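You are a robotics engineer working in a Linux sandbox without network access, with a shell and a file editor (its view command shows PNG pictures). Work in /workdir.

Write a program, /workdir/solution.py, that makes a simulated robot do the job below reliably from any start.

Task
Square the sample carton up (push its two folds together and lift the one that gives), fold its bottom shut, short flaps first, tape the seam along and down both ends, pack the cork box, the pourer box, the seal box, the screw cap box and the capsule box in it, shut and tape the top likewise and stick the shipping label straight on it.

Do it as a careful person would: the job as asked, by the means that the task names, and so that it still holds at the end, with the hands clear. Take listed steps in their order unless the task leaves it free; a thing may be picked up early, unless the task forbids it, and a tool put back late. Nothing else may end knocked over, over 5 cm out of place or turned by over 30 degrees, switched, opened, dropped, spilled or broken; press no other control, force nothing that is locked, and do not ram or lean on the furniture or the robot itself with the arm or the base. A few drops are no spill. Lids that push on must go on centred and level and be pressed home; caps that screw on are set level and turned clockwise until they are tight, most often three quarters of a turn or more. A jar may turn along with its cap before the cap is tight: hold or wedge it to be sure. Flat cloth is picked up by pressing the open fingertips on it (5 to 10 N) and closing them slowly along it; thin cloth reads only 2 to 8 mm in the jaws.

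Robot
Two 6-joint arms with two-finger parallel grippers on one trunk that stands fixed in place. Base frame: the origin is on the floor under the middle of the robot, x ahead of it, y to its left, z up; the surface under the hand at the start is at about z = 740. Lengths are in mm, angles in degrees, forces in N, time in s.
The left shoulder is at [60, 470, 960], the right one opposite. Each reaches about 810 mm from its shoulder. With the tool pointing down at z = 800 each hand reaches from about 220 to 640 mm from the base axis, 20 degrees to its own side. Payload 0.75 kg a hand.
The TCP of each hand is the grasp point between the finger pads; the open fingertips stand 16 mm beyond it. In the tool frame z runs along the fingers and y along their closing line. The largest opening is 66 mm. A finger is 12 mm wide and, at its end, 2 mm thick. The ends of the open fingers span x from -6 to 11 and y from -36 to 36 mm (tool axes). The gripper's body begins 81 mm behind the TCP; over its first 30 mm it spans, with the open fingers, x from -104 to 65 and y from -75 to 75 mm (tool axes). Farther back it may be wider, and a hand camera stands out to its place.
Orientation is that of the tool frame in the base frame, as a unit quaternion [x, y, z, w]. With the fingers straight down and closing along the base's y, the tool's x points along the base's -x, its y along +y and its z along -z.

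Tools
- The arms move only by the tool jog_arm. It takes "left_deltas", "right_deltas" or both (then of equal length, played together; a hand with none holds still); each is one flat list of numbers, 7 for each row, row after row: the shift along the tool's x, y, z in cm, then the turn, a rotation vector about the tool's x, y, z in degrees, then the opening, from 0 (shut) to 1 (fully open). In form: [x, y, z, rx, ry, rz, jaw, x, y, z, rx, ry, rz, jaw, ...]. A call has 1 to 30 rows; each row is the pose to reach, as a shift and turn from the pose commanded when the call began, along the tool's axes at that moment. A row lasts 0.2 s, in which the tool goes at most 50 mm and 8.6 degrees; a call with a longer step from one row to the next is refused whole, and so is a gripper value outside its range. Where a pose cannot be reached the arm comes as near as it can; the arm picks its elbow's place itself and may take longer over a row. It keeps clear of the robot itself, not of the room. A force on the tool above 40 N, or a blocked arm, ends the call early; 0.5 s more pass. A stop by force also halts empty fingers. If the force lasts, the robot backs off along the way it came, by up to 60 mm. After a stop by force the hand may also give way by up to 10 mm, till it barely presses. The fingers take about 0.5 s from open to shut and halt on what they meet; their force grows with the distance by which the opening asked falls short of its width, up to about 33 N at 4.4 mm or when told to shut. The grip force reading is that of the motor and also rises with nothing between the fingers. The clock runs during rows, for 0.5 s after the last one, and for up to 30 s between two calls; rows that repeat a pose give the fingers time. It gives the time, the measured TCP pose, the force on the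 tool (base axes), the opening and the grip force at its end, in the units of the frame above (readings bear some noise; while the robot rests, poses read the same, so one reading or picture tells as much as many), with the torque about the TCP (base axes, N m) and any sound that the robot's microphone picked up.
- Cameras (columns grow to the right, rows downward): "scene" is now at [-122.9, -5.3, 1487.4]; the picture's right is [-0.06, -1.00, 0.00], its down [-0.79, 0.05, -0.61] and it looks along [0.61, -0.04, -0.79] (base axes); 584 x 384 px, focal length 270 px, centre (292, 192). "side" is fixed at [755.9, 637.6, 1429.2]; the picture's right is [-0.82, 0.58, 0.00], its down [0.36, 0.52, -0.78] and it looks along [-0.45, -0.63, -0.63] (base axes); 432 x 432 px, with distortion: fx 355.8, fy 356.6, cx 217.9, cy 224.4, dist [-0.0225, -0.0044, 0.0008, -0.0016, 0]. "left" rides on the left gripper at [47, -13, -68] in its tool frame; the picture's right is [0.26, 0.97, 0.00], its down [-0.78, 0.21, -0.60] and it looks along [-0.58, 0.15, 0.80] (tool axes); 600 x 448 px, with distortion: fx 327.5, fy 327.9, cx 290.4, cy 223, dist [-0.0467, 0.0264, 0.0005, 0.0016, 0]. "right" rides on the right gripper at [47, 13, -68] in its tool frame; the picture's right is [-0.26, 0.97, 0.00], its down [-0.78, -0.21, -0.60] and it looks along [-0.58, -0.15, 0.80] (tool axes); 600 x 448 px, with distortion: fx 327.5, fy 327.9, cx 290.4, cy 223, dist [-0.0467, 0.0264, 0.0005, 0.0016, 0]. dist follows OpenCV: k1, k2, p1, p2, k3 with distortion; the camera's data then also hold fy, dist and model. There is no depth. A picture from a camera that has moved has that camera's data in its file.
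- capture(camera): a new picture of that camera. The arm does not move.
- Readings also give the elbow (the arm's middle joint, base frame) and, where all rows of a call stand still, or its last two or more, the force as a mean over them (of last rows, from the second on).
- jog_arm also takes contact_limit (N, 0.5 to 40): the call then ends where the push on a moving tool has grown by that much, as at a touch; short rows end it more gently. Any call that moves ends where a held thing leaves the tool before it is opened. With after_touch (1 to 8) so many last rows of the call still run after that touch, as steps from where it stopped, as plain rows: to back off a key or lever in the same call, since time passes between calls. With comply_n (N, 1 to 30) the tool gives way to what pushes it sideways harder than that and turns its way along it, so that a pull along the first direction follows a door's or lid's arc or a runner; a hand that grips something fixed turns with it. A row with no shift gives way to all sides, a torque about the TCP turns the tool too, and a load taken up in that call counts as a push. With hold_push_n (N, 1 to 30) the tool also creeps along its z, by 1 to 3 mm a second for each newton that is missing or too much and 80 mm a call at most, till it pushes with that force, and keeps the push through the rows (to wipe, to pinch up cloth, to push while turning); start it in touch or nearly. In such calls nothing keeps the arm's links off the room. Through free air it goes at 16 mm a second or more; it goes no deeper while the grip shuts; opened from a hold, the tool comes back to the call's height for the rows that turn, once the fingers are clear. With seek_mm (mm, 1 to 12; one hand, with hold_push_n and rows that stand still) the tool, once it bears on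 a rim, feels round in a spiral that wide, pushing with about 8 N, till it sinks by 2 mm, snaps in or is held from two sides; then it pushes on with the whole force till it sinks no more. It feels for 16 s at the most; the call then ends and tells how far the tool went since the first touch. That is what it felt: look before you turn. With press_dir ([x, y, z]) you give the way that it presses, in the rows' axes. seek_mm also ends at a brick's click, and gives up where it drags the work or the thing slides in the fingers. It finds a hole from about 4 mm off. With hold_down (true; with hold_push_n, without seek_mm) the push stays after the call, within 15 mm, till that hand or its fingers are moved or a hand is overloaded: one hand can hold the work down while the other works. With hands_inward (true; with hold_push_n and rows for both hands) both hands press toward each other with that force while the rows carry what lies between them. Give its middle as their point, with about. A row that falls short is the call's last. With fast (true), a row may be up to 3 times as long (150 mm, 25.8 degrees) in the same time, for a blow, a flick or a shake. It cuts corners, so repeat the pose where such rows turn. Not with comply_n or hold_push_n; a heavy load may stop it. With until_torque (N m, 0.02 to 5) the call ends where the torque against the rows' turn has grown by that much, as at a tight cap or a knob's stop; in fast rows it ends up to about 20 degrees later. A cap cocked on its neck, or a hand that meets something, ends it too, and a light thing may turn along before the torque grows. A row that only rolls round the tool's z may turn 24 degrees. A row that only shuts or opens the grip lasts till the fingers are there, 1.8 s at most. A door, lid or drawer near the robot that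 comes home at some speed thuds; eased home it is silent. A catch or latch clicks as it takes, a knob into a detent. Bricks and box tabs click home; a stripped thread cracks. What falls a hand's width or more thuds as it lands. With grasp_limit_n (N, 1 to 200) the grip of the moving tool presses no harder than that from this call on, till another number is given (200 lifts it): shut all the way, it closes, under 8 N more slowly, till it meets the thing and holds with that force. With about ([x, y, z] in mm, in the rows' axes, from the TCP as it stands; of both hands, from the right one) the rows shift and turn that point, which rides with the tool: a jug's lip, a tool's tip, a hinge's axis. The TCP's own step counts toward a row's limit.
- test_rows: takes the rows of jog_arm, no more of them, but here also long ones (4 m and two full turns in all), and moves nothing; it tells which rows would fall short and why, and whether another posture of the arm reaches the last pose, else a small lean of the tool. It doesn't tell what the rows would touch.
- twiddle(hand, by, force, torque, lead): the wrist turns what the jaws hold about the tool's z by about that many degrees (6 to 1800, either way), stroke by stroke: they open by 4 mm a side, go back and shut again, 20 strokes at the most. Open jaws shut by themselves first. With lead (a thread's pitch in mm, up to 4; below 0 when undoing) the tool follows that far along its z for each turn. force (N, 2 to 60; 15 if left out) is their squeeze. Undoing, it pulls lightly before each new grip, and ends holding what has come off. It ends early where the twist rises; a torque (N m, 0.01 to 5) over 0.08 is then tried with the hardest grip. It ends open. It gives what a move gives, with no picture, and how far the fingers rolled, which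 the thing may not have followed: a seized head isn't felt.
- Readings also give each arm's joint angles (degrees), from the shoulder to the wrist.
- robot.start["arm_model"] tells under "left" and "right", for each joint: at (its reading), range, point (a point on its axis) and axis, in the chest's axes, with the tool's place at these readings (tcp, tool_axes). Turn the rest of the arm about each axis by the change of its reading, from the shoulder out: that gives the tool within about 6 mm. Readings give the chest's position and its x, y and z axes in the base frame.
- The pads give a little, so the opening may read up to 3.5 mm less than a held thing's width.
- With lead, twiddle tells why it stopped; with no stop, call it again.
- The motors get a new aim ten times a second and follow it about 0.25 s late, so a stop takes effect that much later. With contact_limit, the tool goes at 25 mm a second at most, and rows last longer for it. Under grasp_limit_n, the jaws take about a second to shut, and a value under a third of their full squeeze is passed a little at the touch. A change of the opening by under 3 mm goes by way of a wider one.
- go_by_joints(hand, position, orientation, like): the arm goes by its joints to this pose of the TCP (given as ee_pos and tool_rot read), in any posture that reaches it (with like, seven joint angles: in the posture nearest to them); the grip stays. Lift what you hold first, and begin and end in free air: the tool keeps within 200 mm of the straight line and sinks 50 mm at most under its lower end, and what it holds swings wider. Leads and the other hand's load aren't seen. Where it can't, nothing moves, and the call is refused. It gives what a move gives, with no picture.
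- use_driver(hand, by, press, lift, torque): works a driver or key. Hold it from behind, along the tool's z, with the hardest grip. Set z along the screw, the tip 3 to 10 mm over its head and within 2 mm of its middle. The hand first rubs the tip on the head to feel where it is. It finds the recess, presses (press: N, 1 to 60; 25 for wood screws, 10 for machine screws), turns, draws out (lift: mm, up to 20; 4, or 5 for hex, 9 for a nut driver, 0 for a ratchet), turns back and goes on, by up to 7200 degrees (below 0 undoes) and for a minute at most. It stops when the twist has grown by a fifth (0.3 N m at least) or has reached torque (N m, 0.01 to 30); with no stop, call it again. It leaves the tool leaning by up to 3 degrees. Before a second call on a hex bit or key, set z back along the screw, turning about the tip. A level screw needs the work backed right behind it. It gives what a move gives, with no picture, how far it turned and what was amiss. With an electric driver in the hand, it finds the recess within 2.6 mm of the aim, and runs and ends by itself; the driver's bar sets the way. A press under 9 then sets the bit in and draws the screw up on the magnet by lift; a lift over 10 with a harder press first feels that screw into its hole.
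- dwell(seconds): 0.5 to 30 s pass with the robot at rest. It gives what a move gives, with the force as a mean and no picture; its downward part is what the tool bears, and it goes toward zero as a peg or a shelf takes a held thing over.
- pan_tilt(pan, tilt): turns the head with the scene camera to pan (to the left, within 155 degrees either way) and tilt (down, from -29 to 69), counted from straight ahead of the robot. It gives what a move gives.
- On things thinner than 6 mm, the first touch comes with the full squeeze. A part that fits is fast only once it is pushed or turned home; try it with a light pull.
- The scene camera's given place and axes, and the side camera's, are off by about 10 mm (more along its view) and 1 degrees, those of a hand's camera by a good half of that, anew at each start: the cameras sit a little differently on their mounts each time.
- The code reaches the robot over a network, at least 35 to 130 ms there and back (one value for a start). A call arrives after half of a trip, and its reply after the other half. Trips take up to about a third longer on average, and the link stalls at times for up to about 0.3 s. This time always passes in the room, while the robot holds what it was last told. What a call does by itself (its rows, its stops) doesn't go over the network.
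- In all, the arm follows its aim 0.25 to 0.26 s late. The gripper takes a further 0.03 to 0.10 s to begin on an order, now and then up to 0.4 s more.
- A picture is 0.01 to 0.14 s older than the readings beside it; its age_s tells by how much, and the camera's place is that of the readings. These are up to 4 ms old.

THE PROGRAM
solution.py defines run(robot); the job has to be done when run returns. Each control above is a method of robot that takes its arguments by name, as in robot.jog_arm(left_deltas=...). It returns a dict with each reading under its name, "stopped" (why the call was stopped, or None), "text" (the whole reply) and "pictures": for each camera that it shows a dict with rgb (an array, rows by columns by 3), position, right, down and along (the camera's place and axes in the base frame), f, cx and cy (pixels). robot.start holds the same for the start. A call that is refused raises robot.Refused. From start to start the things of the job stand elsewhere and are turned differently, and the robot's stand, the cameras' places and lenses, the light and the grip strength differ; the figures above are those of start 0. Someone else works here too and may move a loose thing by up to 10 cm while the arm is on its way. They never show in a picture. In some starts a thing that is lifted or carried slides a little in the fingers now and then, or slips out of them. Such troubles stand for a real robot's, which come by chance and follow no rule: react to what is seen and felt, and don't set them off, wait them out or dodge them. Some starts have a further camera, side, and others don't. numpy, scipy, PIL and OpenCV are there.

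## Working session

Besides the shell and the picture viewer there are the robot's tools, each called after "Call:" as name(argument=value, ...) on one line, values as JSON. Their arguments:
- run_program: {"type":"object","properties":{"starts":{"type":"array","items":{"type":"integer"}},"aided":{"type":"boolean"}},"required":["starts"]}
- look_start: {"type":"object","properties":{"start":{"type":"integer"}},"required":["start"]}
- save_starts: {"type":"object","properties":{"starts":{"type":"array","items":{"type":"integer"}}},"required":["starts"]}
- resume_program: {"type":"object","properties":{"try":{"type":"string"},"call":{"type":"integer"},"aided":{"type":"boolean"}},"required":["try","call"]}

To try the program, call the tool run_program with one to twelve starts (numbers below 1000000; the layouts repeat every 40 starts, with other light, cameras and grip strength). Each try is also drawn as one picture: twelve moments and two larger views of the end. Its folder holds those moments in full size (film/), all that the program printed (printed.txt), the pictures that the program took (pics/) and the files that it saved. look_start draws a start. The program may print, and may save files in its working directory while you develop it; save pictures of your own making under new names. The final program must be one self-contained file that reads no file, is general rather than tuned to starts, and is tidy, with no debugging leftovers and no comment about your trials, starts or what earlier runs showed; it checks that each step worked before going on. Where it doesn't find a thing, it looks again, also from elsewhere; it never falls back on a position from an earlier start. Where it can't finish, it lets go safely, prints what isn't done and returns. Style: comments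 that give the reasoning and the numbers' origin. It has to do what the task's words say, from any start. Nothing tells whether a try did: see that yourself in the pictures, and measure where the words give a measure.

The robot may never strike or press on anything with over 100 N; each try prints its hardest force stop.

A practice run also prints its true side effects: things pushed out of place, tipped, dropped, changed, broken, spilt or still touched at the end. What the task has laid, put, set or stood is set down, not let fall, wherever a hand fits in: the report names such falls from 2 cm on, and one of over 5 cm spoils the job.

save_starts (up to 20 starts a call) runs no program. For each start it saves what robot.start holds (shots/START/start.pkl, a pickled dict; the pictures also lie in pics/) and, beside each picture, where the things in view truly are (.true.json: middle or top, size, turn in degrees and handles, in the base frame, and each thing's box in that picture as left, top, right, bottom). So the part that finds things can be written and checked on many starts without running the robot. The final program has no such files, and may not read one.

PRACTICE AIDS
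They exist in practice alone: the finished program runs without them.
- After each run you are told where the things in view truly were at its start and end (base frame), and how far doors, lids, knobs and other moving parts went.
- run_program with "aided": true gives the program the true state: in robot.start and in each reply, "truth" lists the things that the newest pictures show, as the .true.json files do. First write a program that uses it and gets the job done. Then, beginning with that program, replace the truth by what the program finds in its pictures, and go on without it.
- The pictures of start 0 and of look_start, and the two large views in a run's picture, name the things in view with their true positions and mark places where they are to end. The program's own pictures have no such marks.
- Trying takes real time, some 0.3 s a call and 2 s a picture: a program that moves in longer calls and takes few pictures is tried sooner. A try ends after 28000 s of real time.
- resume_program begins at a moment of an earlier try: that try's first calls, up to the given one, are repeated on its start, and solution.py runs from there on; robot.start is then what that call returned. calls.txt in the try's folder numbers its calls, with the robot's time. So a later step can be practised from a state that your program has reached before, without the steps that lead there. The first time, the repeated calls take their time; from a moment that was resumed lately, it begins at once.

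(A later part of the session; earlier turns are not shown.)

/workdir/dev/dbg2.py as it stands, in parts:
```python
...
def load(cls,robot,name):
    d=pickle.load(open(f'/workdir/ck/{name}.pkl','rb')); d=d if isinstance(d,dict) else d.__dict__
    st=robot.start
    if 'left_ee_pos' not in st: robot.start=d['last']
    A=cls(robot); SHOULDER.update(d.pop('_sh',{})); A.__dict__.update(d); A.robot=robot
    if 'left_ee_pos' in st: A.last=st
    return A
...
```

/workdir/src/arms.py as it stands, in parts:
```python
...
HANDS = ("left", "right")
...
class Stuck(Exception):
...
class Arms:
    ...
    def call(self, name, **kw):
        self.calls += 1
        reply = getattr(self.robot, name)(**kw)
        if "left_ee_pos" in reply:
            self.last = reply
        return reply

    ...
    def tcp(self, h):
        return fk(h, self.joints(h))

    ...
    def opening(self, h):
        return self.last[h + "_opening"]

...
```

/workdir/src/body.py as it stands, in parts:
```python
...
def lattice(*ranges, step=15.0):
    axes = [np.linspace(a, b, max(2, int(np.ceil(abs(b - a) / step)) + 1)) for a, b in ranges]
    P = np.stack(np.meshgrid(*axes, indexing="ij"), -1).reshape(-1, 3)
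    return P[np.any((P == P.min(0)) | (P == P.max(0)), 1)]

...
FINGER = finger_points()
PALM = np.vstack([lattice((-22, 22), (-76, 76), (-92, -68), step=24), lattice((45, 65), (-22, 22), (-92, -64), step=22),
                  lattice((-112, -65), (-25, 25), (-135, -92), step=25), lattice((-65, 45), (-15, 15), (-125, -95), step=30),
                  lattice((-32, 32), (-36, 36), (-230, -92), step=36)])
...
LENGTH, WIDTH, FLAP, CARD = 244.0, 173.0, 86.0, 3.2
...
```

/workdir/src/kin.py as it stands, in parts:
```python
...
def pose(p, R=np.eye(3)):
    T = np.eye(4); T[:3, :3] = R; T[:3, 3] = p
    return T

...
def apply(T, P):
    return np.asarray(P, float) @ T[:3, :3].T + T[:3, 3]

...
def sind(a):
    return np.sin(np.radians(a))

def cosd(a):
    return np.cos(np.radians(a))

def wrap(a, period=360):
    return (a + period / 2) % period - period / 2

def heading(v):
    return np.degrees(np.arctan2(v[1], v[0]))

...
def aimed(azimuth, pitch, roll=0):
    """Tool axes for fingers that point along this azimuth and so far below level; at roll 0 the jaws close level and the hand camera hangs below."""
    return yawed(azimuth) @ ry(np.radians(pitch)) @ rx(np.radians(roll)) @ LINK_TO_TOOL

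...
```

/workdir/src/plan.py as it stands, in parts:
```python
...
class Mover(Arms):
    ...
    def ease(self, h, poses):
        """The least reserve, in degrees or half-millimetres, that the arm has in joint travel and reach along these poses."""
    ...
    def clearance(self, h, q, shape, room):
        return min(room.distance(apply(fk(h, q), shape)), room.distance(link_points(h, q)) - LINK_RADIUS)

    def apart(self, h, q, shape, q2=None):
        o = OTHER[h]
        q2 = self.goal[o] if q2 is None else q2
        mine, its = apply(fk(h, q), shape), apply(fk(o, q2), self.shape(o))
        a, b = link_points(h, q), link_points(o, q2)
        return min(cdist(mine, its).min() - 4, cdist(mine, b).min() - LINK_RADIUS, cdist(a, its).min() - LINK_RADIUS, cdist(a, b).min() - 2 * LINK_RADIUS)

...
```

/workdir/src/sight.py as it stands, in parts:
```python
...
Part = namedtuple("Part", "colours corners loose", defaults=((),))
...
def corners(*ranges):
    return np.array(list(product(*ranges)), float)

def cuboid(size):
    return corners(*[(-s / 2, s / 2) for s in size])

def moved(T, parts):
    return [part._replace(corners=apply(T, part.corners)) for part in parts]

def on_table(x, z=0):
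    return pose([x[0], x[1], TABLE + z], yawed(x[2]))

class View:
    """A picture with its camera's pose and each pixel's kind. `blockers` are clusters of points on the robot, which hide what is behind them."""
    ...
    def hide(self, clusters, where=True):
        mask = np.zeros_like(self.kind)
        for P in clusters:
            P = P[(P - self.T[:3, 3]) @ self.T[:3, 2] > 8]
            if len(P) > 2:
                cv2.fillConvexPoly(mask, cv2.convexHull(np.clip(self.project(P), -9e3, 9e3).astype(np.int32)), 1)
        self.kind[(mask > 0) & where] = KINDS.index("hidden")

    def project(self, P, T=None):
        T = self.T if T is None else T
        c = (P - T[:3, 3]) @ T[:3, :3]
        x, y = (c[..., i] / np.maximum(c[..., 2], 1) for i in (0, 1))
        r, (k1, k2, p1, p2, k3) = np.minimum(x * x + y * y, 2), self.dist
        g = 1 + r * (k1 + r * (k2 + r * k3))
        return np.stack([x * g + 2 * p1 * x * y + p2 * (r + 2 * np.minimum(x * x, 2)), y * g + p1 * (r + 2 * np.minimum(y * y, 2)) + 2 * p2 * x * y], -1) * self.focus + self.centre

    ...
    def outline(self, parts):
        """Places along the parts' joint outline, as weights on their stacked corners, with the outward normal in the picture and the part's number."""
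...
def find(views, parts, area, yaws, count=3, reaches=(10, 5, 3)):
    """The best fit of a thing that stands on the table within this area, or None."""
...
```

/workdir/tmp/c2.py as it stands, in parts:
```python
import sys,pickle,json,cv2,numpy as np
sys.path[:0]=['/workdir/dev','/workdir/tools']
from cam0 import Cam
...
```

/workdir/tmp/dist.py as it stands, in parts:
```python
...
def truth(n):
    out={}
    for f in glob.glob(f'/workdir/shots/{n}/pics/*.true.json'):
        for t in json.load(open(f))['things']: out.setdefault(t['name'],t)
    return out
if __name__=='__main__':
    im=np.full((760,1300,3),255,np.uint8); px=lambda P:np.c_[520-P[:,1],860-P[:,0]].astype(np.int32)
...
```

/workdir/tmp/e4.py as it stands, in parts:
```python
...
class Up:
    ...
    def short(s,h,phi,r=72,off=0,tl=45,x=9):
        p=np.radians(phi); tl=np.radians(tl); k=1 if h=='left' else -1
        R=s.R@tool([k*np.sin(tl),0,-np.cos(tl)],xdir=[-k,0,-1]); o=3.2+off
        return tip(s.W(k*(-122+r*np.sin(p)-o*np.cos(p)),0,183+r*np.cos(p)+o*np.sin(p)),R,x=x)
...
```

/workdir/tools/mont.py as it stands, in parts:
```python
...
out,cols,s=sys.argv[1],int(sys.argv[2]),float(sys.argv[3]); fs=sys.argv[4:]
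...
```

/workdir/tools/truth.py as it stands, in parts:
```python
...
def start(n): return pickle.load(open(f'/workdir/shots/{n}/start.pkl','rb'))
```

```bash
cd /workdir; cat src/handle.py src/label.py dev/dbg2.py; cat tools/truth.py tools/last.sh tools/mont.py
```

```text
from flaps import *

def grip_on_gun(slant, at=-194):
    return pose([at, -35, 3], tool([cosd(slant), 0, sind(slant)], ydir=[0, 1, 0]))

GUN_TAKEN, GUN_HUNG, GUN_WEIGHT = grip_on_gun(52), grip_on_gun(36.5), 3.0

def gun_over(C, u, z, lean, v=0):
    """The gun with its roller at (u, v, z) of the carton, on its way toward -u; lean 0 is nose down, above 0 the handle trails."""
    a, b = -cosd(lean) * UP - sind(lean) * C.u, sind(lean) * UP - cosd(lean) * C.u
    return pose(C.at(u, v, z), np.column_stack([a, b, np.cross(a, b)]))

def lying(x, y, yaw):
    return pose([x, y, TABLE + 29], yawed(yaw) @ np.diag([1, -1, -1]))

Stage = namedtuple("Stage", "name free stops")
IN_AIR, ON_WALL, ON_TOP = np.ones(3), np.array([0, 1, 1]), np.array([1, 1, 0])

def tape_way(first, second):
    """The roller's way in stages. Each stop is (u, z, lean, rock, push along u, push upward); first and second are the leans on the two end walls."""
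    top = lambda u, lean: Stage("top", ON_TOP, [(u, 14, lean, -3.5, -2.5, -8)])
    return [Stage("near", IN_AIR, [(152, -55, first, 0, 0, 0)]),
            Stage("wall", ON_WALL, [(137, -55, first, 0, 0, 0), (136, -55, first, -4.5, -8, 0), (136, -40, first, -5, -8, 2)]),
            Stage("wall", ON_WALL, [(136, -12, first, -5, -8, 2)]),
            Stage("over", IN_AIR, [(136, 2, first, -4.5, -6, 2), (132, 16, first - 8, -3, -3, 2), (122, 24, 24, -3, -2.5, 1), (108, 24, 8, -3, -2.5, 0)]),
            Stage("top", ON_TOP, [(107, 14, 4, -3, -2.5, 0), (100, 14, 0, -3.5, -2.5, -8), (80, 14, 0, -3.5, -2.5, -8)]),
            top(40, 0), top(-15, 0), top(-65, -10), top(-112, -20),
            Stage("round", IN_AIR, [(-116, 14, -20, -3, -2.5, 0), (-122, 22, -35, -2, -2, 0), (-140, 14, -50, -2, -1.5, -1), (-146, -10, second, -2, 0, -2)]),
            Stage("wall", ON_WALL, [(-136, -12, second, -1, 0, -2), (-136, -16, second, 1, 8, -2), (-136, -35, second, 1, 8, -2)]),
            Stage("wall", ON_WALL, [(-136, -62, second, 1, 8, -2)]),
            Stage("cut", IN_AIR, [(-137, -62, second, 0, 0, 0), (-146, -62, -38, 0, 0, 0), (-200, -60, -33, 0, 0, 0), (-230, -30, -28, 0, 0, 0)])]

def steadying(C, u, azimuth, pitch, roll):
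    return tip_at(C.at(u, 62, CARD / 2), aimed(C.yaw + azimuth, pitch, roll))

class Taper(Folder):
    def take_gun(self, G):
        h, T = "right", G @ GUN_TAKEN
        self.go(h, shifted(T, 60 * UP), jaw=0.8)
        self.settle(h, tol=1.5)
        self.lead("the way to the gun", right=T, step=12)
        self.grip(right=0.0, hold=4)
        del self.things["gun"]
        self.hang_gun(GUN_HUNG)
        self.lead("the gun", right=shifted(T, 110 * UP), step=12)

    def put_gun_back(self, G):
        h, T = "right", G @ GUN_TAKEN
        self.go(h, shifted(T, 100 * UP), pace=0.8)
        self.lead("the table", right=shifted(T, 45 * UP), step=14)
        self.load[h] = (GUN_WEIGHT / 2, self.load[h][1])
        self.lead("the table", right=shifted(T, UP), step=8, hold=1)
        self.held[h], self.load[h], self.point[h] = np.zeros((0, 3)), None, np.array([0, 0, 16.0])
        self.grip(right=0.7)
        self.lead("the gun", right=shifted(T, 60 * UP), step=15)
        self.things["gun"] = [(G @ B, size) for B, size in GUN]

    def hang_gun(self, g):
        self.gun, self.held["right"] = g, apply(inv(g), skin(GUN, 30))
        self.load["right"], self.point["right"] = (GUN_WEIGHT, apply(inv(g), [-110, -50, 0])), inv(g)[:3, 3]

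    def roll(self, stage):
        C = self.carton
        holds = [swung(self.gun, self.gun[:3, 3], UP, -rock) for *_, rock, _, _ in stage.stops]
        stops = [Stop(shifted(gun_over(C, u, z, lean), C.T[:3, :3] @ self.bias) @ g, along * C.u + up * UP) for (u, z, lean, _, along, up), g in zip(stage.stops, holds)]
        self.lead("the tape", right=stops, step=8, deg=5)
        u, z = stage.stops[-1][:2]
        lag = ([u, 0, z] - apply(inv(C.T), (self.tcp("right") @ inv(holds[-1]))[:3, 3]))
        self.hold = holds[-1]
        self.watch(f"{stage.name} {u} {z} lag {lag.round()} bias {self.bias.round()}")
        lag = lag * stage.free
        if np.linalg.norm(lag) > 28:
            raise Stuck("the tape gun's roller is caught")
        self.bias = self.bias + 0.8 * lag

    def steady(self):
        C, h = self.carton, "left"
        self.lead("the flap", left=[Stop(push=FREE), Stop(shifted(self.want(h), 25 * UP), jaw=0.0)], step=14)
        way = lambda o: [shifted(steadying(C, *o), z * UP) for z in (25, 3)]
        options = sorted(((-70, az, pitch, roll) for az in (-60, -50, -70) for pitch in (35, 45) for roll in (0, 180)),
                         key=lambda o: gap(way(o)[0], self.want(h))[1] > 120)
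        above, on = way(self.choose("steady the carton", options, lambda o, floor: self.ease(h, way(o))))
        self.go(h, above)
        self.lead("the flap", left=[on, Stop(push=-10 * UP)], step=12)

    def tape(self):
        way = tape_way(45, -58)
        self.go("right", gun_over(self.carton, 165, -45, 45) @ self.gun, pace=0.8)
        self.bias = np.zeros(3)
        for i, stage in enumerate(way):
            if i == 7:
                self.steady()
            self.roll(stage)
from handle import *

LABEL, LABEL_V = (114.0, 76.0), 43.0
PINCH = 13.0

def pinch(frame, x, z, pitch, skew, roll):
    """Jaws above and below the label's near edge. They tip about its short axis only, so it bends but doesn't twist."""
    return frame @ pose([x, 0, z], ry(np.radians(pitch))) @ tip_at([0, 0, 0], aimed(skew, 0, roll))

class Labeller(Taper):
    def label_ways(self, L, skew, roll, pitch):
        edge, spot = PINCH - LABEL[0] / 2, self.carton.T @ pose([0, LABEL_V, 0])
        at = pinch(L, edge, 0, pitch, skew, roll)
        take = [shifted(at, -35 * L[:3, 0]), at] + [pinch(L, edge - z / 3, z, pitch, skew, roll) for z in (30, 110)]
        lay = [pinch(spot, u, z, p, skew, roll) for u, z, p in ((-30, 85, 16), (-30, 52, 16), (-36, 38, 19), (-41, 22, 25), (-43, 11, 29), (-75, 11, 29), (-95, 50, 29))]
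        return take, lay

    def take_label(self, L):
        h, room, shape = "left", self.room(), hand_points(23, 20)
        options = [(skew, roll, pitch) for skew in (0, -15, -30, 15, -45, -55) for pitch in (16, 22, 28) for roll in (90, -90)]
        take, lay = self.label_ways(L, *self.choose("take the label", options, lambda o, floor: min(
            self.rate(h, way, shape, room, floor) for way in self.label_ways(L, *o)), enough=7))
        self.go(h, take[0], jaw=0.35)
        self.settle(h)
        self.lead("the way to the label", left=take[1], step=10)
        self.settle(h)
        self.grip(left=0.0)
        self.lead("the label", left=take[2:], step=10)
        return lay

    def stick_label(self, lay):
        C = self.carton
        self.go("left", lay[0])
        self.settle("left")
        self.lead("the label", left=lay[1:5], step=6)
        self.watch("laid")
        tip = lambda u, z, azimuth, pitch, roll: tip_at(C.at(u, LABEL_V, z), aimed(C.yaw + azimuth, pitch, roll))
        options = [(azimuth, pitch, roll) for azimuth in (160, 135, 110) for pitch in (55, 45) for roll in (0, 180)]
        style = self.choose("press the label", options, lambda o, floor: min(self.ease("right", [tip(-47, 0, *o)]), self.rate(
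            "right", [tip(40, 25, *o)], hand_points(33), self.room(), floor, self.goal["left"])))
        press = lambda u: [Stop(tip(u, 12, *style), FREE), tip(u, 5, *style), Stop(push=-6 * UP)]
        self.go("right", tip(42, 35, *style), jaw=0.5)
        self.settle("right", tol=1.5)
        self.lead("the label", right=press(42), step=8)
        self.lead("the label", left=[Stop(jaw=0.15), *lay[5:]], step=8)
        self.go("left", REST["left"])
        for u in (26, 9, -9, -28, -47):
            self.lead("the label", right=[Stop(push=FREE), shifted(self.want("right"), 8 * UP)] + press(u), step=12)
        self.lead("the label", right=[Stop(push=FREE), shifted(self.want("right"), 50 * UP)], step=15)
"""development helpers for the src/ modules: logging, checkpoints, truth"""
import sys; sys.path.insert(0,'/workdir/src')
import pickle, glob, os, time
from plan import *
np.set_printoptions(precision=2,suppress=True,linewidth=220,legacy='1.25')
CAL={8:{'right':([2.34,.14,-.35,-6.02,-.03,-.72],[1.65,3.24,.13,-.08,-.03,-.7]),'left':([.84,-.35,.45,-3.26,-1.66,.11],[.02,6.62,-6.75,-.18,-.38,.11])}}
TRUE={8:{'left':([1.05,-.52,.41,-3.25,-1.78,1.0],[-4.76,1.76,-.44]),'right':([1.88,.46,-.35,-6.0,-.01,-.85],[-2.11,4.27,0])}}
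def recal(A,n=8):
    for h in HANDS: A.recalibrate(h,np.radians(TRUE[n][h][0]),np.array(TRUE[n][h][1]))
LOG=[]
def shot(A,cam,tag=''):
    r=A.call('capture',camera=cam); p=r['pictures'][cam]
    LOG.append(dict(n=A.calls,tag=tag,cam=cam,pic=p,q={h:A.joints(h) for h in HANDS},raw={h:A.read_joints(h) for h in HANDS},truth=r.get('truth'),op={h:A.opening(h) for h in HANDS}))
    pickle.dump(LOG,open('log.pkl','wb'))
    return r
def save(A,name):
    robot=A.robot; A.robot=None; run=os.path.basename(os.getcwd())
    pickle.dump({**A.__dict__,'_sh':dict(SHOULDER)},open(f'/workdir/ck/{run}_{name}.pkl','wb')); A.robot=robot
    print('CHECKPOINT',run,name,'call',A.calls,'t',A.last['t'])
def load(cls,robot,name):
    d=pickle.load(open(f'/workdir/ck/{name}.pkl','rb')); d=d if isinstance(d,dict) else d.__dict__
    st=robot.start
    if 'left_ee_pos' not in st: robot.start=d['last']
    A=cls(robot); SHOULDER.update(d.pop('_sh',{})); A.__dict__.update(d); A.robot=robot
    if 'left_ee_pos' in st: A.last=st
    return A
def push(A,h):
    q=A.joints(h); tau=STIFF*(q-A.goal[h])*1e3; J=jac(h,q); P=J[:3]+np.cross(J[3:].T,16*fk(h,q)[:3,2]).T
    w=np.array([1,1,1,.5,.5,.1])
    return np.linalg.lstsq(P.T*w[:,None],tau*w,rcond=None)[0]
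def tube(wall,flaps):
    t=np.radians(wall); side=173*np.array([np.cos(t),0,np.sin(t)]); A,B=np.array([-122.,0,0]),np.array([122.,0,0]); out={}
    for name,a,b in (("front",A,B),("right",B,B+side),("back",B+side,A+side),("left",A+side,A)):
        x=unit(b-a); W=pose((a+b)/2,np.column_stack([x,[0,1,0],np.cross(x,[0,1,0])])); half=50.5 if name in('front','back') else 47.
        out[name+' wall']=W[:3,3]
        for end,s in (("top",1),("bottom",-1)):
            out[f'{name} {end} flap']=(W@pose([0,s*half,0],rx(s*np.radians(flaps.get(f'{name} {end} flap',0))))@pose([0,s*43,0]))[:3,3]
    return out
def parts(truth): return {t['name'][14:] or 'front wall':t for t in truth if t['name'].startswith('sample carton') and 'centre' in t}
def true_frame(truth):
    """frame of the tube's middle: x from left to right wall, y toward the top, z front to back"""
    p=parts(truth); th=([p[k]['now'] for k in ('left wall','right wall') if k in p]+[180-p[k]['now'] for k in ('back wall',) if k in p]+[90])[0]
    fl={k:t['now'] for k,t in p.items() if k.endswith('flap')}; M=tube(th,fl); mid=(M['left wall']+M['right wall'])/2
    ks=[k for k in p if k in M]; a=np.array([M[k]-mid for k in ks]); b=np.array([p[k]['centre'] for k in ks],float)
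    R=Rot.align_vectors(b-b.mean(0),a-a.mean(0))[0].as_matrix()
    return pose(b.mean(0)-R@a.mean(0),R),th,fl
def true_carton(truth):
    F,th,fl=true_frame(truth); up=F[2,1]>0; end='top' if up else 'bottom'
    names=['left','right']+(['back','front'] if up else ['front','back'])
    return Carton(F[0,3],F[1,3],heading(F[:3,0]),UPRIGHT if up else BOTTOM_UP,[fl.get(f'{n} {end} flap',-0.1) for n in names]),F,th
BOX={'cork':(90,50,38),'pourer':(100,48,40),'seal':(70,45,34),'screw cap':(92,50,36),'capsule':(85,42,40)}
def true_things(A,truth):
    for t in truth:
        n=t['name']
        if n.endswith(' box'): A.things[n[:-4]]=[(pose(t['centre'],yawed(t['yaw'])),BOX[n[:-4]])]
        if n=='label feeder': A.things['feeder']=[(pose(t['centre'],yawed(t['yaw'])),[125,160,80])]
        if n=='leaflet': A.things['leaflet']=[(pose(t['centre'],yawed(t['yaw'])),t['size'])]
def state(A,tag,cam='scene'):
    r=shot(A,cam,tag); C,F,th=true_carton(r['truth'])
    print(A.calls,tag,*[f"{h[0]}F{push(A,h).round().astype(int).tolist()}".replace(' ','') for h in HANDS],f"c{F[:3,3].round().astype(int).tolist()} yaw {C.yaw:.1f} tilt {np.degrees(np.arccos(abs(F[2,1]))):.1f} th {th:.1f}",np.round(C.flaps).astype(int).tolist())
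    return C,r
def gun_state(A,r,grip):
    for t in r['truth']:
        if 'gun' in t['name']:
            G=A.tcp('right')@inv(grip); c=apply(inv(G),t['centre'])-[-142,-52,0]
            return f"gun off {c.round()} op {A.opening('right')} F {push(A,'right').round()} e {gap(A.tcp('right'),A.want('right'))[1]:.1f}d"
    return f"no gun op {A.opening('right')} F {push(A,'right').round()}"
def force_at(A,h):
    q=A.joints(h); tau=STIFF*(q-A.goal[h])*1e3; J=jac(h,q); R=fk(h,q)[:3,:3]; P=J[:3]+np.cross(J[3:].T,R@A.point[h]).T
    K=P@np.diag(1e-3/STIFF)@P.T
    return A.push[h]-np.linalg.solve(K,-P@(q-A.goal[h]))
MOUNT={'left':pose([47,-13,-68],Rot.from_matrix(np.array([[.26,.97,0],[-.78,.21,-.6],[-.58,.15,.8]]).T).as_matrix()),'right':pose([47,13,-68],Rot.from_matrix(np.array([[-.26,.97,0],[-.78,-.21,-.6],[-.58,-.15,.8]]).T).as_matrix())}
def peek(A,h,target,az,els=(20,35,50),ds=(200,160,260),daz=(0,20,-20,40,-40)):
    def T(o):
        a,e,d,roll=o; R=aimed(az+a,e,roll)@rz(np.pi/2); return pose(np.asarray(target)-d*R[:,2],R)@inv(MOUNT[h])
    room=A.room(); sh=A.shape(h)
    o=A.choose('peek',[(a,e,d,r) for a in daz for e in els for d in ds for r in (0,180,90,-90)],lambda o,f:A.rate(h,[T(o)],sh,room,f,A.goal[OTHER[h]]),20)
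    A.go(h,T(o)); return shot(A,h)
def true_boxes(A,truth):
    for t in truth:
        if t['name'].endswith(' box'): A.put(t['name'][:-4],pose(t['centre'],yawed(t['yaw'])))
def box_line(A,truth,names=None):
    C=A.carton; out=[]
    for t in truth:
        n=t['name'][:-4]
        if t['name'].endswith(' box') and (names is None or n in names): out.append(f"{n} {(apply(inv(C.T),t['centre'])+[0,0,C.rim]).round().astype(int).tolist()} y{wrap(t['yaw']-C.yaw,180):.0f} t{t['tilt']}")
    return '; '.join(out)
def standing_carton(truth):
    t=[t for t in truth if t['name']=='sample carton'][0]; up=t['centre'][2]<835; p=parts(truth)
    c=np.array(t['centre'])+yawed(t['yaw'])[:,1]*(-86.5 if up else 86.5); end='top' if up else 'bottom'
    names=['left','right']+(['back','front'] if up else ['front','back'])
    return Carton(c[0],c[1],t['yaw'],UPRIGHT if up else BOTTOM_UP,[p.get(f'{n} {end} flap',{}).get('now',-0.4) for n in names]),t
def stand(A,tag,cam='scene'):
    r=shot(A,cam,tag); C,t=standing_carton(r['truth'])
    print(A.calls,tag,*[f"{h[0]}F{force_at(A,h).round().astype(int).tolist()}".replace(' ','') for h in HANDS],f"c({C.x:.0f},{C.y:.0f}) yaw {C.yaw:.0f} tilt {t['tilt']}",np.round(C.flaps).astype(int).tolist())
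    return C,r
def true_gun(A,truth):
    from handle import lying,GUN
    t=[t for t in truth if 'gun' in t['name']][0]; G=lying(*t['centre'][:2],t['yaw'])@pose([142,52,0]); A.things['gun']=[(G@T,s) for T,s in GUN]; return G
def roller(A,tag):
    C,r=stand(A,tag); P=apply(inv(C.T),(A.tcp('right')@inv(A.gun))[:3,3]); W=apply(inv(C.T),(A.want('right')@inv(A.gun))[:3,3])
    print('      roller',P.round(),'want',W.round(),(force_at(A,'right')@C.T[:3,:3]).round(1),gun_state(A,r,A.gun)[:26],A.opening('right'))
import json,glob,pickle
def load(n):
    seen={}
    for f in sorted(glob.glob(f'/workdir/shots/{n}/pics/*.true.json')):
        for t in json.load(open(f))['things']:
            t=dict(t); t.pop('box',None); seen[t['name']]=t
    return seen
def start(n): return pickle.load(open(f'/workdir/shots/{n}/start.pkl','rb'))
#!/bin/bash
# last.sh cols scale cam:n ... -> tmp/a.png from the newest run (or $RUN)
R=${RUN:-$(ls -d /workdir/runs/* | tail -1)}; c=$1; s=$2; shift 2; F=""
for a in "$@"; do F="$F $(ls $R/pics/*_${a%%:*}.png | sort -V | tail -${a##*:})"; done
python3 /workdir/tools/mont.py /workdir/tmp/a.png $c $s $F
import sys, cv2, numpy as np
# mont.py out cols scale files...
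out,cols,s=sys.argv[1],int(sys.argv[2]),float(sys.argv[3]); fs=sys.argv[4:]
ims=[]
for f in fs:
    im=cv2.imread(f); im=cv2.resize(im,None,fx=s,fy=s,interpolation=cv2.INTER_AREA if s<1 else cv2.INTER_CUBIC)
    cv2.putText(im,f.split('/')[-1][:-4],(4,14),0,0.5,(0,255,255),1); ims.append(im)
h=max(i.shape[0] for i in ims); w=max(i.shape[1] for i in ims)
rows=(len(ims)+cols-1)//cols
M=np.zeros((rows*h,cols*w,3),np.uint8)
for k,i in enumerate(ims): M[k//cols*h:k//cols*h+i.shape[0],k%cols*w:k%cols*w+i.shape[1]]=i
cv2.imwrite(out,M)
```

```bash
cd /workdir; python -c "
import json
d=json.load(open('shots/8/pics/000_scene.true.json')) if __import__('os').path.exists('shots/8/pics/000_scene.true.json') else None
print(json.dumps(d)[:5000] if d else 'x')
"; ls shots/8 shots/8/pics; cat shots/8/pics/000_scene.json
```

```text
{"time_s": 0.0, "things": [{"name": "sample carton", "centre": [445.0, -165.0, 742.0], "size": [240.0, 101.0, 4.0], "yaw": -90.0, "tilt": 0, "foot_top_z": [740.0, 743.0]}, {"name": "cork box", "centre": [326.0, 32.0, 759.0], "size": [90.0, 50.0, 38.0], "yaw": -162.0, "tilt": 0, "foot_top_z": [740.0, 778.0], "box": [291, 170, 310, 199]}, {"name": "sample carton inside", "top": [400.0, -165.0, 828.0], "size": [228.0, 158.0], "yaw": -90.0}, {"name": "pourer box", "centre": [420.0, 50.0, 760.0], "size": [100.0, 48.0, 40.0], "yaw": -93.0, "tilt": 0, "foot_top_z": [740.0, 780.0], "box": [284, 153, 313, 172]}, {"name": "seal box", "centre": [342.0, 160.0, 757.0], "size": [70.0, 45.0, 34.0], "yaw": -141.0, "tilt": 0, "foot_top_z": [740.0, 774.0], "box": [255, 166, 276, 190]}, {"name": "screw cap box", "centre": [372.0, 253.0, 758.0], "size": [92.0, 50.0, 36.0], "yaw": -11.0, "tilt": 0, "foot_top_z": [740.0, 776.0], "box": [230, 154, 254, 182]}, {"name": "capsule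 box", "centre": [498.0, 204.0, 760.0], "size": [85.0, 42.0, 40.0], "yaw": -21.0, "tilt": 0, "foot_top_z": [740.0, 780.0], "box": [250, 131, 271, 156]}, {"name": "shipping label", "centre": [605.0, 60.0, 815.0], "size": [76.0, 114.0, 0.0], "yaw": -90.0, "tilt": 0, "foot_top_z": [814.0, 816.0], "box": [289, 106, 311, 128]}, {"name": "sample carton left bottom flap", "centre": [355.0, -130.0, 749.0], "handles": [[320.0, -157.0, 750.0]], "moves": "turns", "axis": [0.0, -1.0, 0.03], "pivot": [398.0, -130.0, 749.0], "now": 0.0, "shut_open": [90.0, 0.0], "box": [322, 172, 370, 196]}, {"name": "sample carton front bottom flap", "centre": [351.0, -165.0, 742.0], "handles": [[316.0, -126.0, 742.0]], "moves": "turns", "axis": [0.0, 1.0, 0.0], "pivot": [394.0, -165.0, 742.0], "now": 0.0, "shut_open": [90.0, 0.0], "box": [322, 178, 389, 200]}, {"name": "sample carton left wall", "centre": [445.0, -130.0, 749.0], "moves": "turns", "axis": [-1.0, 0.0, 0.0], "pivot": [445.0, -215.0, 750.0], "now": 2.0, "shut_open": [90.0, 0.0], "box": [322, 152, 369, 175]}, {"name": "sample carton left top flap", "centre": [535.0, -130.0, 749.0], "handles": [[570.0, -130.0, 749.0]], "moves": "turns", "axis": [0.0, 1.0, -0.03], "pivot": [492.0, -130.0, 749.0], "now": 0.0, "shut_open": [90.0, 0.0], "box": [325, 136, 368, 155]}, {"name": "sample carton back bottom flap", "centre": [351.0, -335.0, 752.0], "handles": [[316.0, -374.0, 752.0]], "moves": "turns", "axis": [0.0, -1.0, 0.0], "pivot": [394.0, -335.0, 752.0], "now": 0.0, "shut_open": [90.0, 0.0], "box": [370, 176, 441, 204]}, {"name": "sample carton front top flap", "centre": [539.0, -165.0, 742.0], "handles": [[574.0, -165.0, 742.0]], "moves": "turns", "axis": [0.0, -1.0, 0.0], "pivot": [496.0, -165.0, 742.0], "now": 0.0, "shut_open": [90.0, 0.0]},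 {"name": "sample carton back wall", "centre": [445.0, -335.0, 752.0], "moves": "turns", "axis": [-1.0, 0.0, 0.0], "pivot": [445.0, -455.0, 750.0], "now": 178.0, "shut_open": [90.0, 0.0], "box": [368, 154, 437, 183]}, {"name": "sample carton right bottom flap", "centre": [355.0, -370.0, 745.0], "handles": [[320.0, -343.0, 744.0]], "moves": "turns", "axis": [0.0, 1.0, -0.03], "pivot": [398.0, -370.0, 745.0], "now": -0.0, "shut_open": [90.0, 0.0]}]}
shots/8:
pics
start.pkl

shots/8/pics:
000_left.json
000_left.png
000_left.true.json
000_right.json
000_right.png
000_right.true.json
000_scene.json
000_scene.png
000_scene.true.json
000_side.json
000_side.png
000_side.true.json
{"position": [-132.9, 8.8, 1476.9], "right": [0.1173, -0.9931, 0.0], "down": [-0.8576, -0.1013, -0.5043], "along": [0.5008, 0.0592, -0.8636], "f": 238.5, "cx": 292.0, "cy": 192.0, "age_s": 0.017}
```

```bash
cd /workdir; python tools/mont.py tmp/a.png 2 1.5 shots/8/pics/000_scene.png shots/16/pics/000_scene.png shots/3/pics/000_scene.png shots/26/pics/000_scene.png; python - <<'E'
import sys; sys.path.insert(0,'tools')
from truth import *
for n in (8,16,3):
    t=load(n)
    for k,v in t.items():
        if 'carton' not in k and 'box' not in k: print(n,k,{a:b for a,b in v.items() if a!='name'})
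E
```

```text
8 shipping label {'centre': [605.0, 60.0, 815.0], 'size': [76.0, 114.0, 0.0], 'yaw': -90.0, 'tilt': 0, 'foot_top_z': [814.0, 816.0]}
16 shipping label {'centre': [597.0, 56.0, 815.0], 'size': [76.0, 114.0, 0.0], 'yaw': -92.0, 'tilt': 0, 'foot_top_z': [814.0, 816.0]}
3 shipping label {'centre': [590.0, 54.0, 815.0], 'size': [76.0, 114.0, 0.0], 'yaw': -92.0, 'tilt': 0, 'foot_top_z': [814.0, 816.0]}
3 label feeder {'centre': [616.0, 53.0, 777.0], 'size': [120.0, 118.0, 75.0], 'yaw': -92.0, 'tilt': 0, 'foot_top_z': [740.0, 815.0]}
```

View /workdir/tmp/a.png

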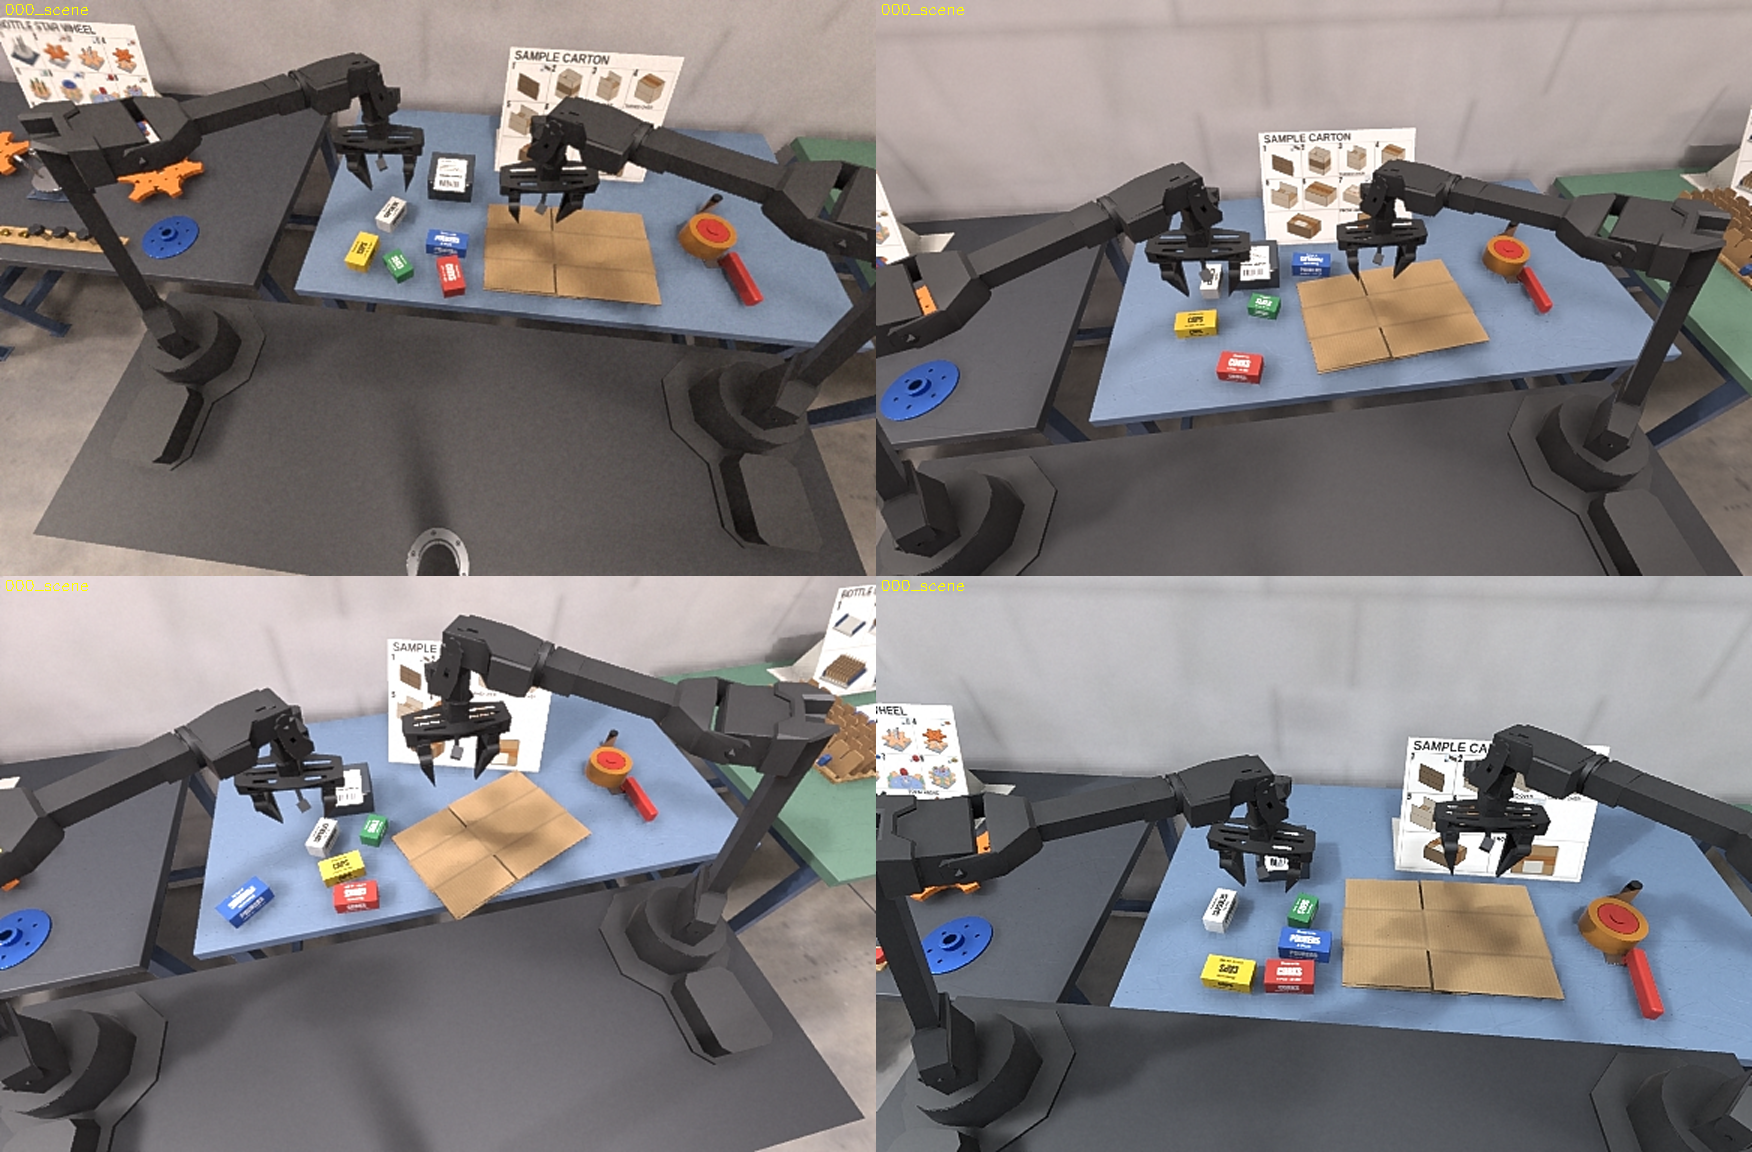

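```bash
cd /workdir; cat > src/shapes.py <<'E'
from sight import *

def plate(u0, z0, u1, z1, half):
    return Part(("card", "tape"), np.array([[u, v, z + dz] for u, z in ((u0, z0), (u1, z1)) for v in (-half, half) for dz in (0, CARD)]))

# The flat carton, from the middle of its lower long wall: each wall (from u, z to u, z; half height) with its flaps, which are 2 mm narrower a side.
PANELS = ((-120, 0, 120, 0, 50.5), (120, 0, 290, 6, 47), (50, 10.3, 290, 10.3, 50.5), (-120, 4.2, 50, 10.2, 47))
FLAT = [plate(u0 + cut, z0, u1 - cut, z1, half + more) for u0, z0, u1, z1, half in PANELS for cut, more in ((0, 0), (2, FLAP))]

BOXES = {"cork": (90, 50, 38), "pourer": (100, 48, 40), "seal": (70, 45, 34), "screw cap": (92, 50, 36), "capsule": (85, 42, 40)}
BOX_COLOUR = {"cork": "red", "pourer": "blue", "seal": "green", "screw cap": "yellow", "capsule": "white"}

def box_shape(name):
    return [Part((BOX_COLOUR[name],), cuboid(BOXES[name]) + [0, 0, BOXES[name][2] / 2])]

def drum(x, y, radius, low, high):
    return np.array([[x + radius * cosd(a), y + radius * sind(a), z] for a in range(0, 360, 15) for z in (low, high)])

# The gun lying on its side, from the roller, x along the handle and y to its left.
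GUN_SHAPE = [Part(("tape", "red", "card", "yellow"), drum(-103, 61, 53.5, 5, 54)), Part(("red",), corners((-295, -163), (23, 45), (15, 43)))]

LABEL, LABEL_HEIGHT = (114.0, 76.0), 75.0
LABEL_SHAPE = [Part(("white",), cuboid((*LABEL, 0.2)) + [0, 0, LABEL_HEIGHT])]
LEAFLET_SHAPE = [Part(("white",), np.array([[x + d, y, z] for x, z in ((0, 0), (140, 262)) for y in (-210, 210) for d in (0, 1)]))]
E
cat > src/look.py <<'E'
from plan import *
from shapes import *

def stated(picture):
    return pose(picture["position"], np.column_stack([picture[key] for key in ("right", "down", "along")]))

def nudge(x):
    return pose(x[:3], Rot.from_rotvec(x[3:], degrees=True).as_matrix())

def ball(P, radius):
    return (np.asarray(P)[:, None] + radius * np.vstack([np.eye(3), -np.eye(3), 0.58 * cuboid((2, 2, 2))])).reshape(-1, 3)

PARKED = {"left": np.radians([35, -25, 100, 0, 75, 0]), "right": np.radians([-35, -25, 100, 0, 75, 0])}
PLATFORM = lattice((0, 158), (-700, 700), (833, 836), step=50)

class Looker(Mover):
    def __init__(self, robot):
        super().__init__(robot)
        self.casts, self.askew = {}, np.eye(4)
        self.mount = {h: inv(self.tcp(h)) @ stated(self.call("capture", camera=h)["pictures"][h]) for h in HANDS}

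    def blockers(self, camera):
        clusters = [PLATFORM]
        for h in HANDS:
            T, joints, _ = fk(h, self.joints(h), True)
            finger = ball(FINGER + [0, self.opening(h) / 2, 0], 4 if h == camera else 9)
            clusters += [apply(T, finger), apply(T, finger * [1, -1, 1])]
            if h != camera:
                clusters += [apply(T, ball(PALM, 12)), ball(joints[2:4], 62), ball(joints[1:3], 62), ball([joints[0] - 110 * UP], 110)]
        return clusters

    def view(self, camera):
        picture = self.call("capture", camera=camera)["pictures"][camera]
        T = self.tcp(camera) @ self.mount[camera] if camera in HANDS else stated(picture) @ self.askew
        view = View(picture, T, self.blockers(camera), self.casts, camera)
        view.joints = self.joints(camera) if camera in HANDS else None
        self.keep(view, picture)
        return view

    def keep(self, view, picture):
        pass

    def eyeing(self, h, target, azimuth, pitch, distance, roll=0):
        """The tool pose at which this hand's camera looks at the target."""
        R = aimed(azimuth, pitch, roll - 90)
        return pose(np.asarray(target) - distance * R[:, 2], R) @ inv(self.mount[h])

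    def sightings(self, h, target, count):
        """Postures from which the hand's camera sees the target, as unlike each other as may be, in an order that keeps the ways short."""
        rng, room, shape, pool = np.random.default_rng(1), self.room(), self.shape(h), []
        toward = heading(target - SHOULDER[h])
        for k in range(1500):
            turn_, pitch, distance, roll = rng.uniform([-75, 32, 260, -180], [75, 88, 470, 180])
            T = self.eyeing(h, target + np.r_[rng.uniform(-40, 40, 2), 0], toward + turn_, pitch, distance, roll)
            if len(pool) < 120 and self.ease(h, [T]) > 12 and self.clearance(h, ik(h, T), shape, room) > 75 and self.apart(h, ik(h, T), shape) > 90:
                pool.append(ik(h, T))
        if len(pool) < count:
            raise Stuck(f"the {h} hand's camera cannot get a view of the carton")
        unlike = cdist(*[np.multiply(pool, [2, 2, 2, 1, 1.5, 0.7])] * 2)
        chosen = [unlike.sum(0).argmax()]
        while len(chosen) < count:
            chosen.append(unlike[chosen].min(0).argmax())
        tour = [self.goal[h]]
        while chosen:
            chosen.sort(key=lambda k: -np.abs(pool[k] - tour[-1]).max())
            tour.append(pool[chosen.pop()])
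        return tour[1:]
E
cat > tmp/t1.py <<'E'
import sys; sys.path[:0]=['/workdir/src','/workdir/tools','/workdir/dev']
from look import *
import truth, time
np.set_printoptions(precision=1,suppress=True,linewidth=200)
class R:
    def __init__(s,n): s.start=truth.start(n)
    def capture(s,camera): return s.start
PAL=np.array([(255,0,255),(0,0,0),(120,150,200),(255,255,255),(190,150,100),(255,128,0),(255,0,0),(255,255,0),(0,200,0),(0,0,255)],np.uint8)
def draw(v,shapes,s=2):
    im=cv2.resize(np.hstack([v.rgb.astype(np.uint8),PAL[v.kind]]),None,fx=s,fy=s,interpolation=cv2.INTER_NEAREST)
    for parts in shapes:
        W,n,o=v.outline(parts); P=v.project(W@np.vstack([p.corners for p in parts]))
        for p in P: cv2.circle(im,tuple(np.round((p+0.5)*s-0.5).astype(int).tolist()),1,(0,255,0),-1)
    return im[...,::-1]
AREA=((150,760),(-750,480))
if __name__=='__main__':
  for n in map(int,sys.argv[1:]):
    A=Looker(R(n)); v=A.view('scene'); T=truth.load(n); out=[]; shapes=[]; t0=time.time()
    def rep(name,f,parts,t,per=360,dyaw=0):
        if f is None: out.append(f'{name} NONE'); return
        shapes.append(moved(on_table(f.x),parts))
        e=np.r_[f.x[:2]-t['centre'][:2],wrap(f.x[2]-t['yaw']-dyaw,per)] if t else f.x
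        out.append(f'{name} {e.round().astype(int).tolist()} {f.support:.2f}'.replace(', ',','))
    rep('flat',find([v],FLAT,((250,560),(-330,60)),np.arange(-135,-40,4)),FLAT,T['sample carton'])
    f=find([v],LEAFLET_SHAPE,((480,820),(-450,-150)),np.arange(-24,25,4)); rep('leaf',f,LEAFLET_SHAPE,None)
    if f: v.hide([ball(shapes[-1][0].corners,8)])
    f=find([v],GUN_SHAPE,((400,850),(-850,-350)),np.arange(-40,60,4)); rep('gun',f,GUN_SHAPE,None)
    if f: v.hide([ball(p.corners,4) for p in shapes[-1]])
    rep('label',find([v],LABEL_SHAPE,((450,760),(-100,350)),np.arange(-60,61,6)),LABEL_SHAPE,T.get('shipping label'),180,90)
    v.hide([ball(shapes[-1][0].corners,4)])
    for b in BOXES: rep(b[:4],find([v],box_shape(b),((150,760),(-300,480)),np.arange(0,180,10),reaches=(5,3)),box_shape(b),T.get(b+' box'),180)
    print(n,f'{time.time()-t0:.1f}s',' | '.join(out))
    cv2.imwrite(f'tmp/v{n}.png',draw(v,shapes,1.5))
E
python tmp/t1.py 8 16 3 26 && python tools/mont.py tmp/a.png 1 1 tmp/v8.png tmp/v3.png tmp/v26.png
```

```text
8 0.4s flat [-3,1,0] 1.00 | leaf [723,-261,-4] 0.24 | gun [619,-635,10] 0.87 | label [-10,-9,-20] 0.36 | cork [-4,2,-1] 0.92 | pour [-5,2,-1] 0.65 | seal [-5,2,2] 0.95 | scre [-4,4,5] 0.96 | caps [-5,4,1] 1.00
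16 0.4s flat [12,3,0] 0.99 | leaf [741,-178,-3] 0.33 | gun [705,-681,-4] 0.91 | label [5,-11,-12] 0.75 | cork [8,2,2] 0.82 | pour [10,5,0] 0.64 | seal [10,4,0] 0.85 | scre [8,3,1] 1.00 | caps [-395,-294,69] 0.47
3 0.4s flat [12,8,1] 1.00 | leaf [694,-252,-19] 0.68 | gun [687,-695,0] 0.90 | label [5,-2,-13] 0.67 | cork [8,10,1] 0.75 | pour [4,10,0] 0.65 | seal [12,12,5] 0.89 | scre [10,11,1] 0.96 | caps [9,12,5] 0.80
26 0.4s flat [-6,8,0] 1.00 | leaf [775,-315,32] 0.11 | gun [539,-634,-9] 0.82 | label [-2,3,-64] 0.00 | cork [-6,8,-1] 0.91 | pour [-6,7,0] 0.69 | seal [-3,9,4] 0.95 | scre [-5,8,-1] 0.94 | caps [-5,8,1] 0.96
```

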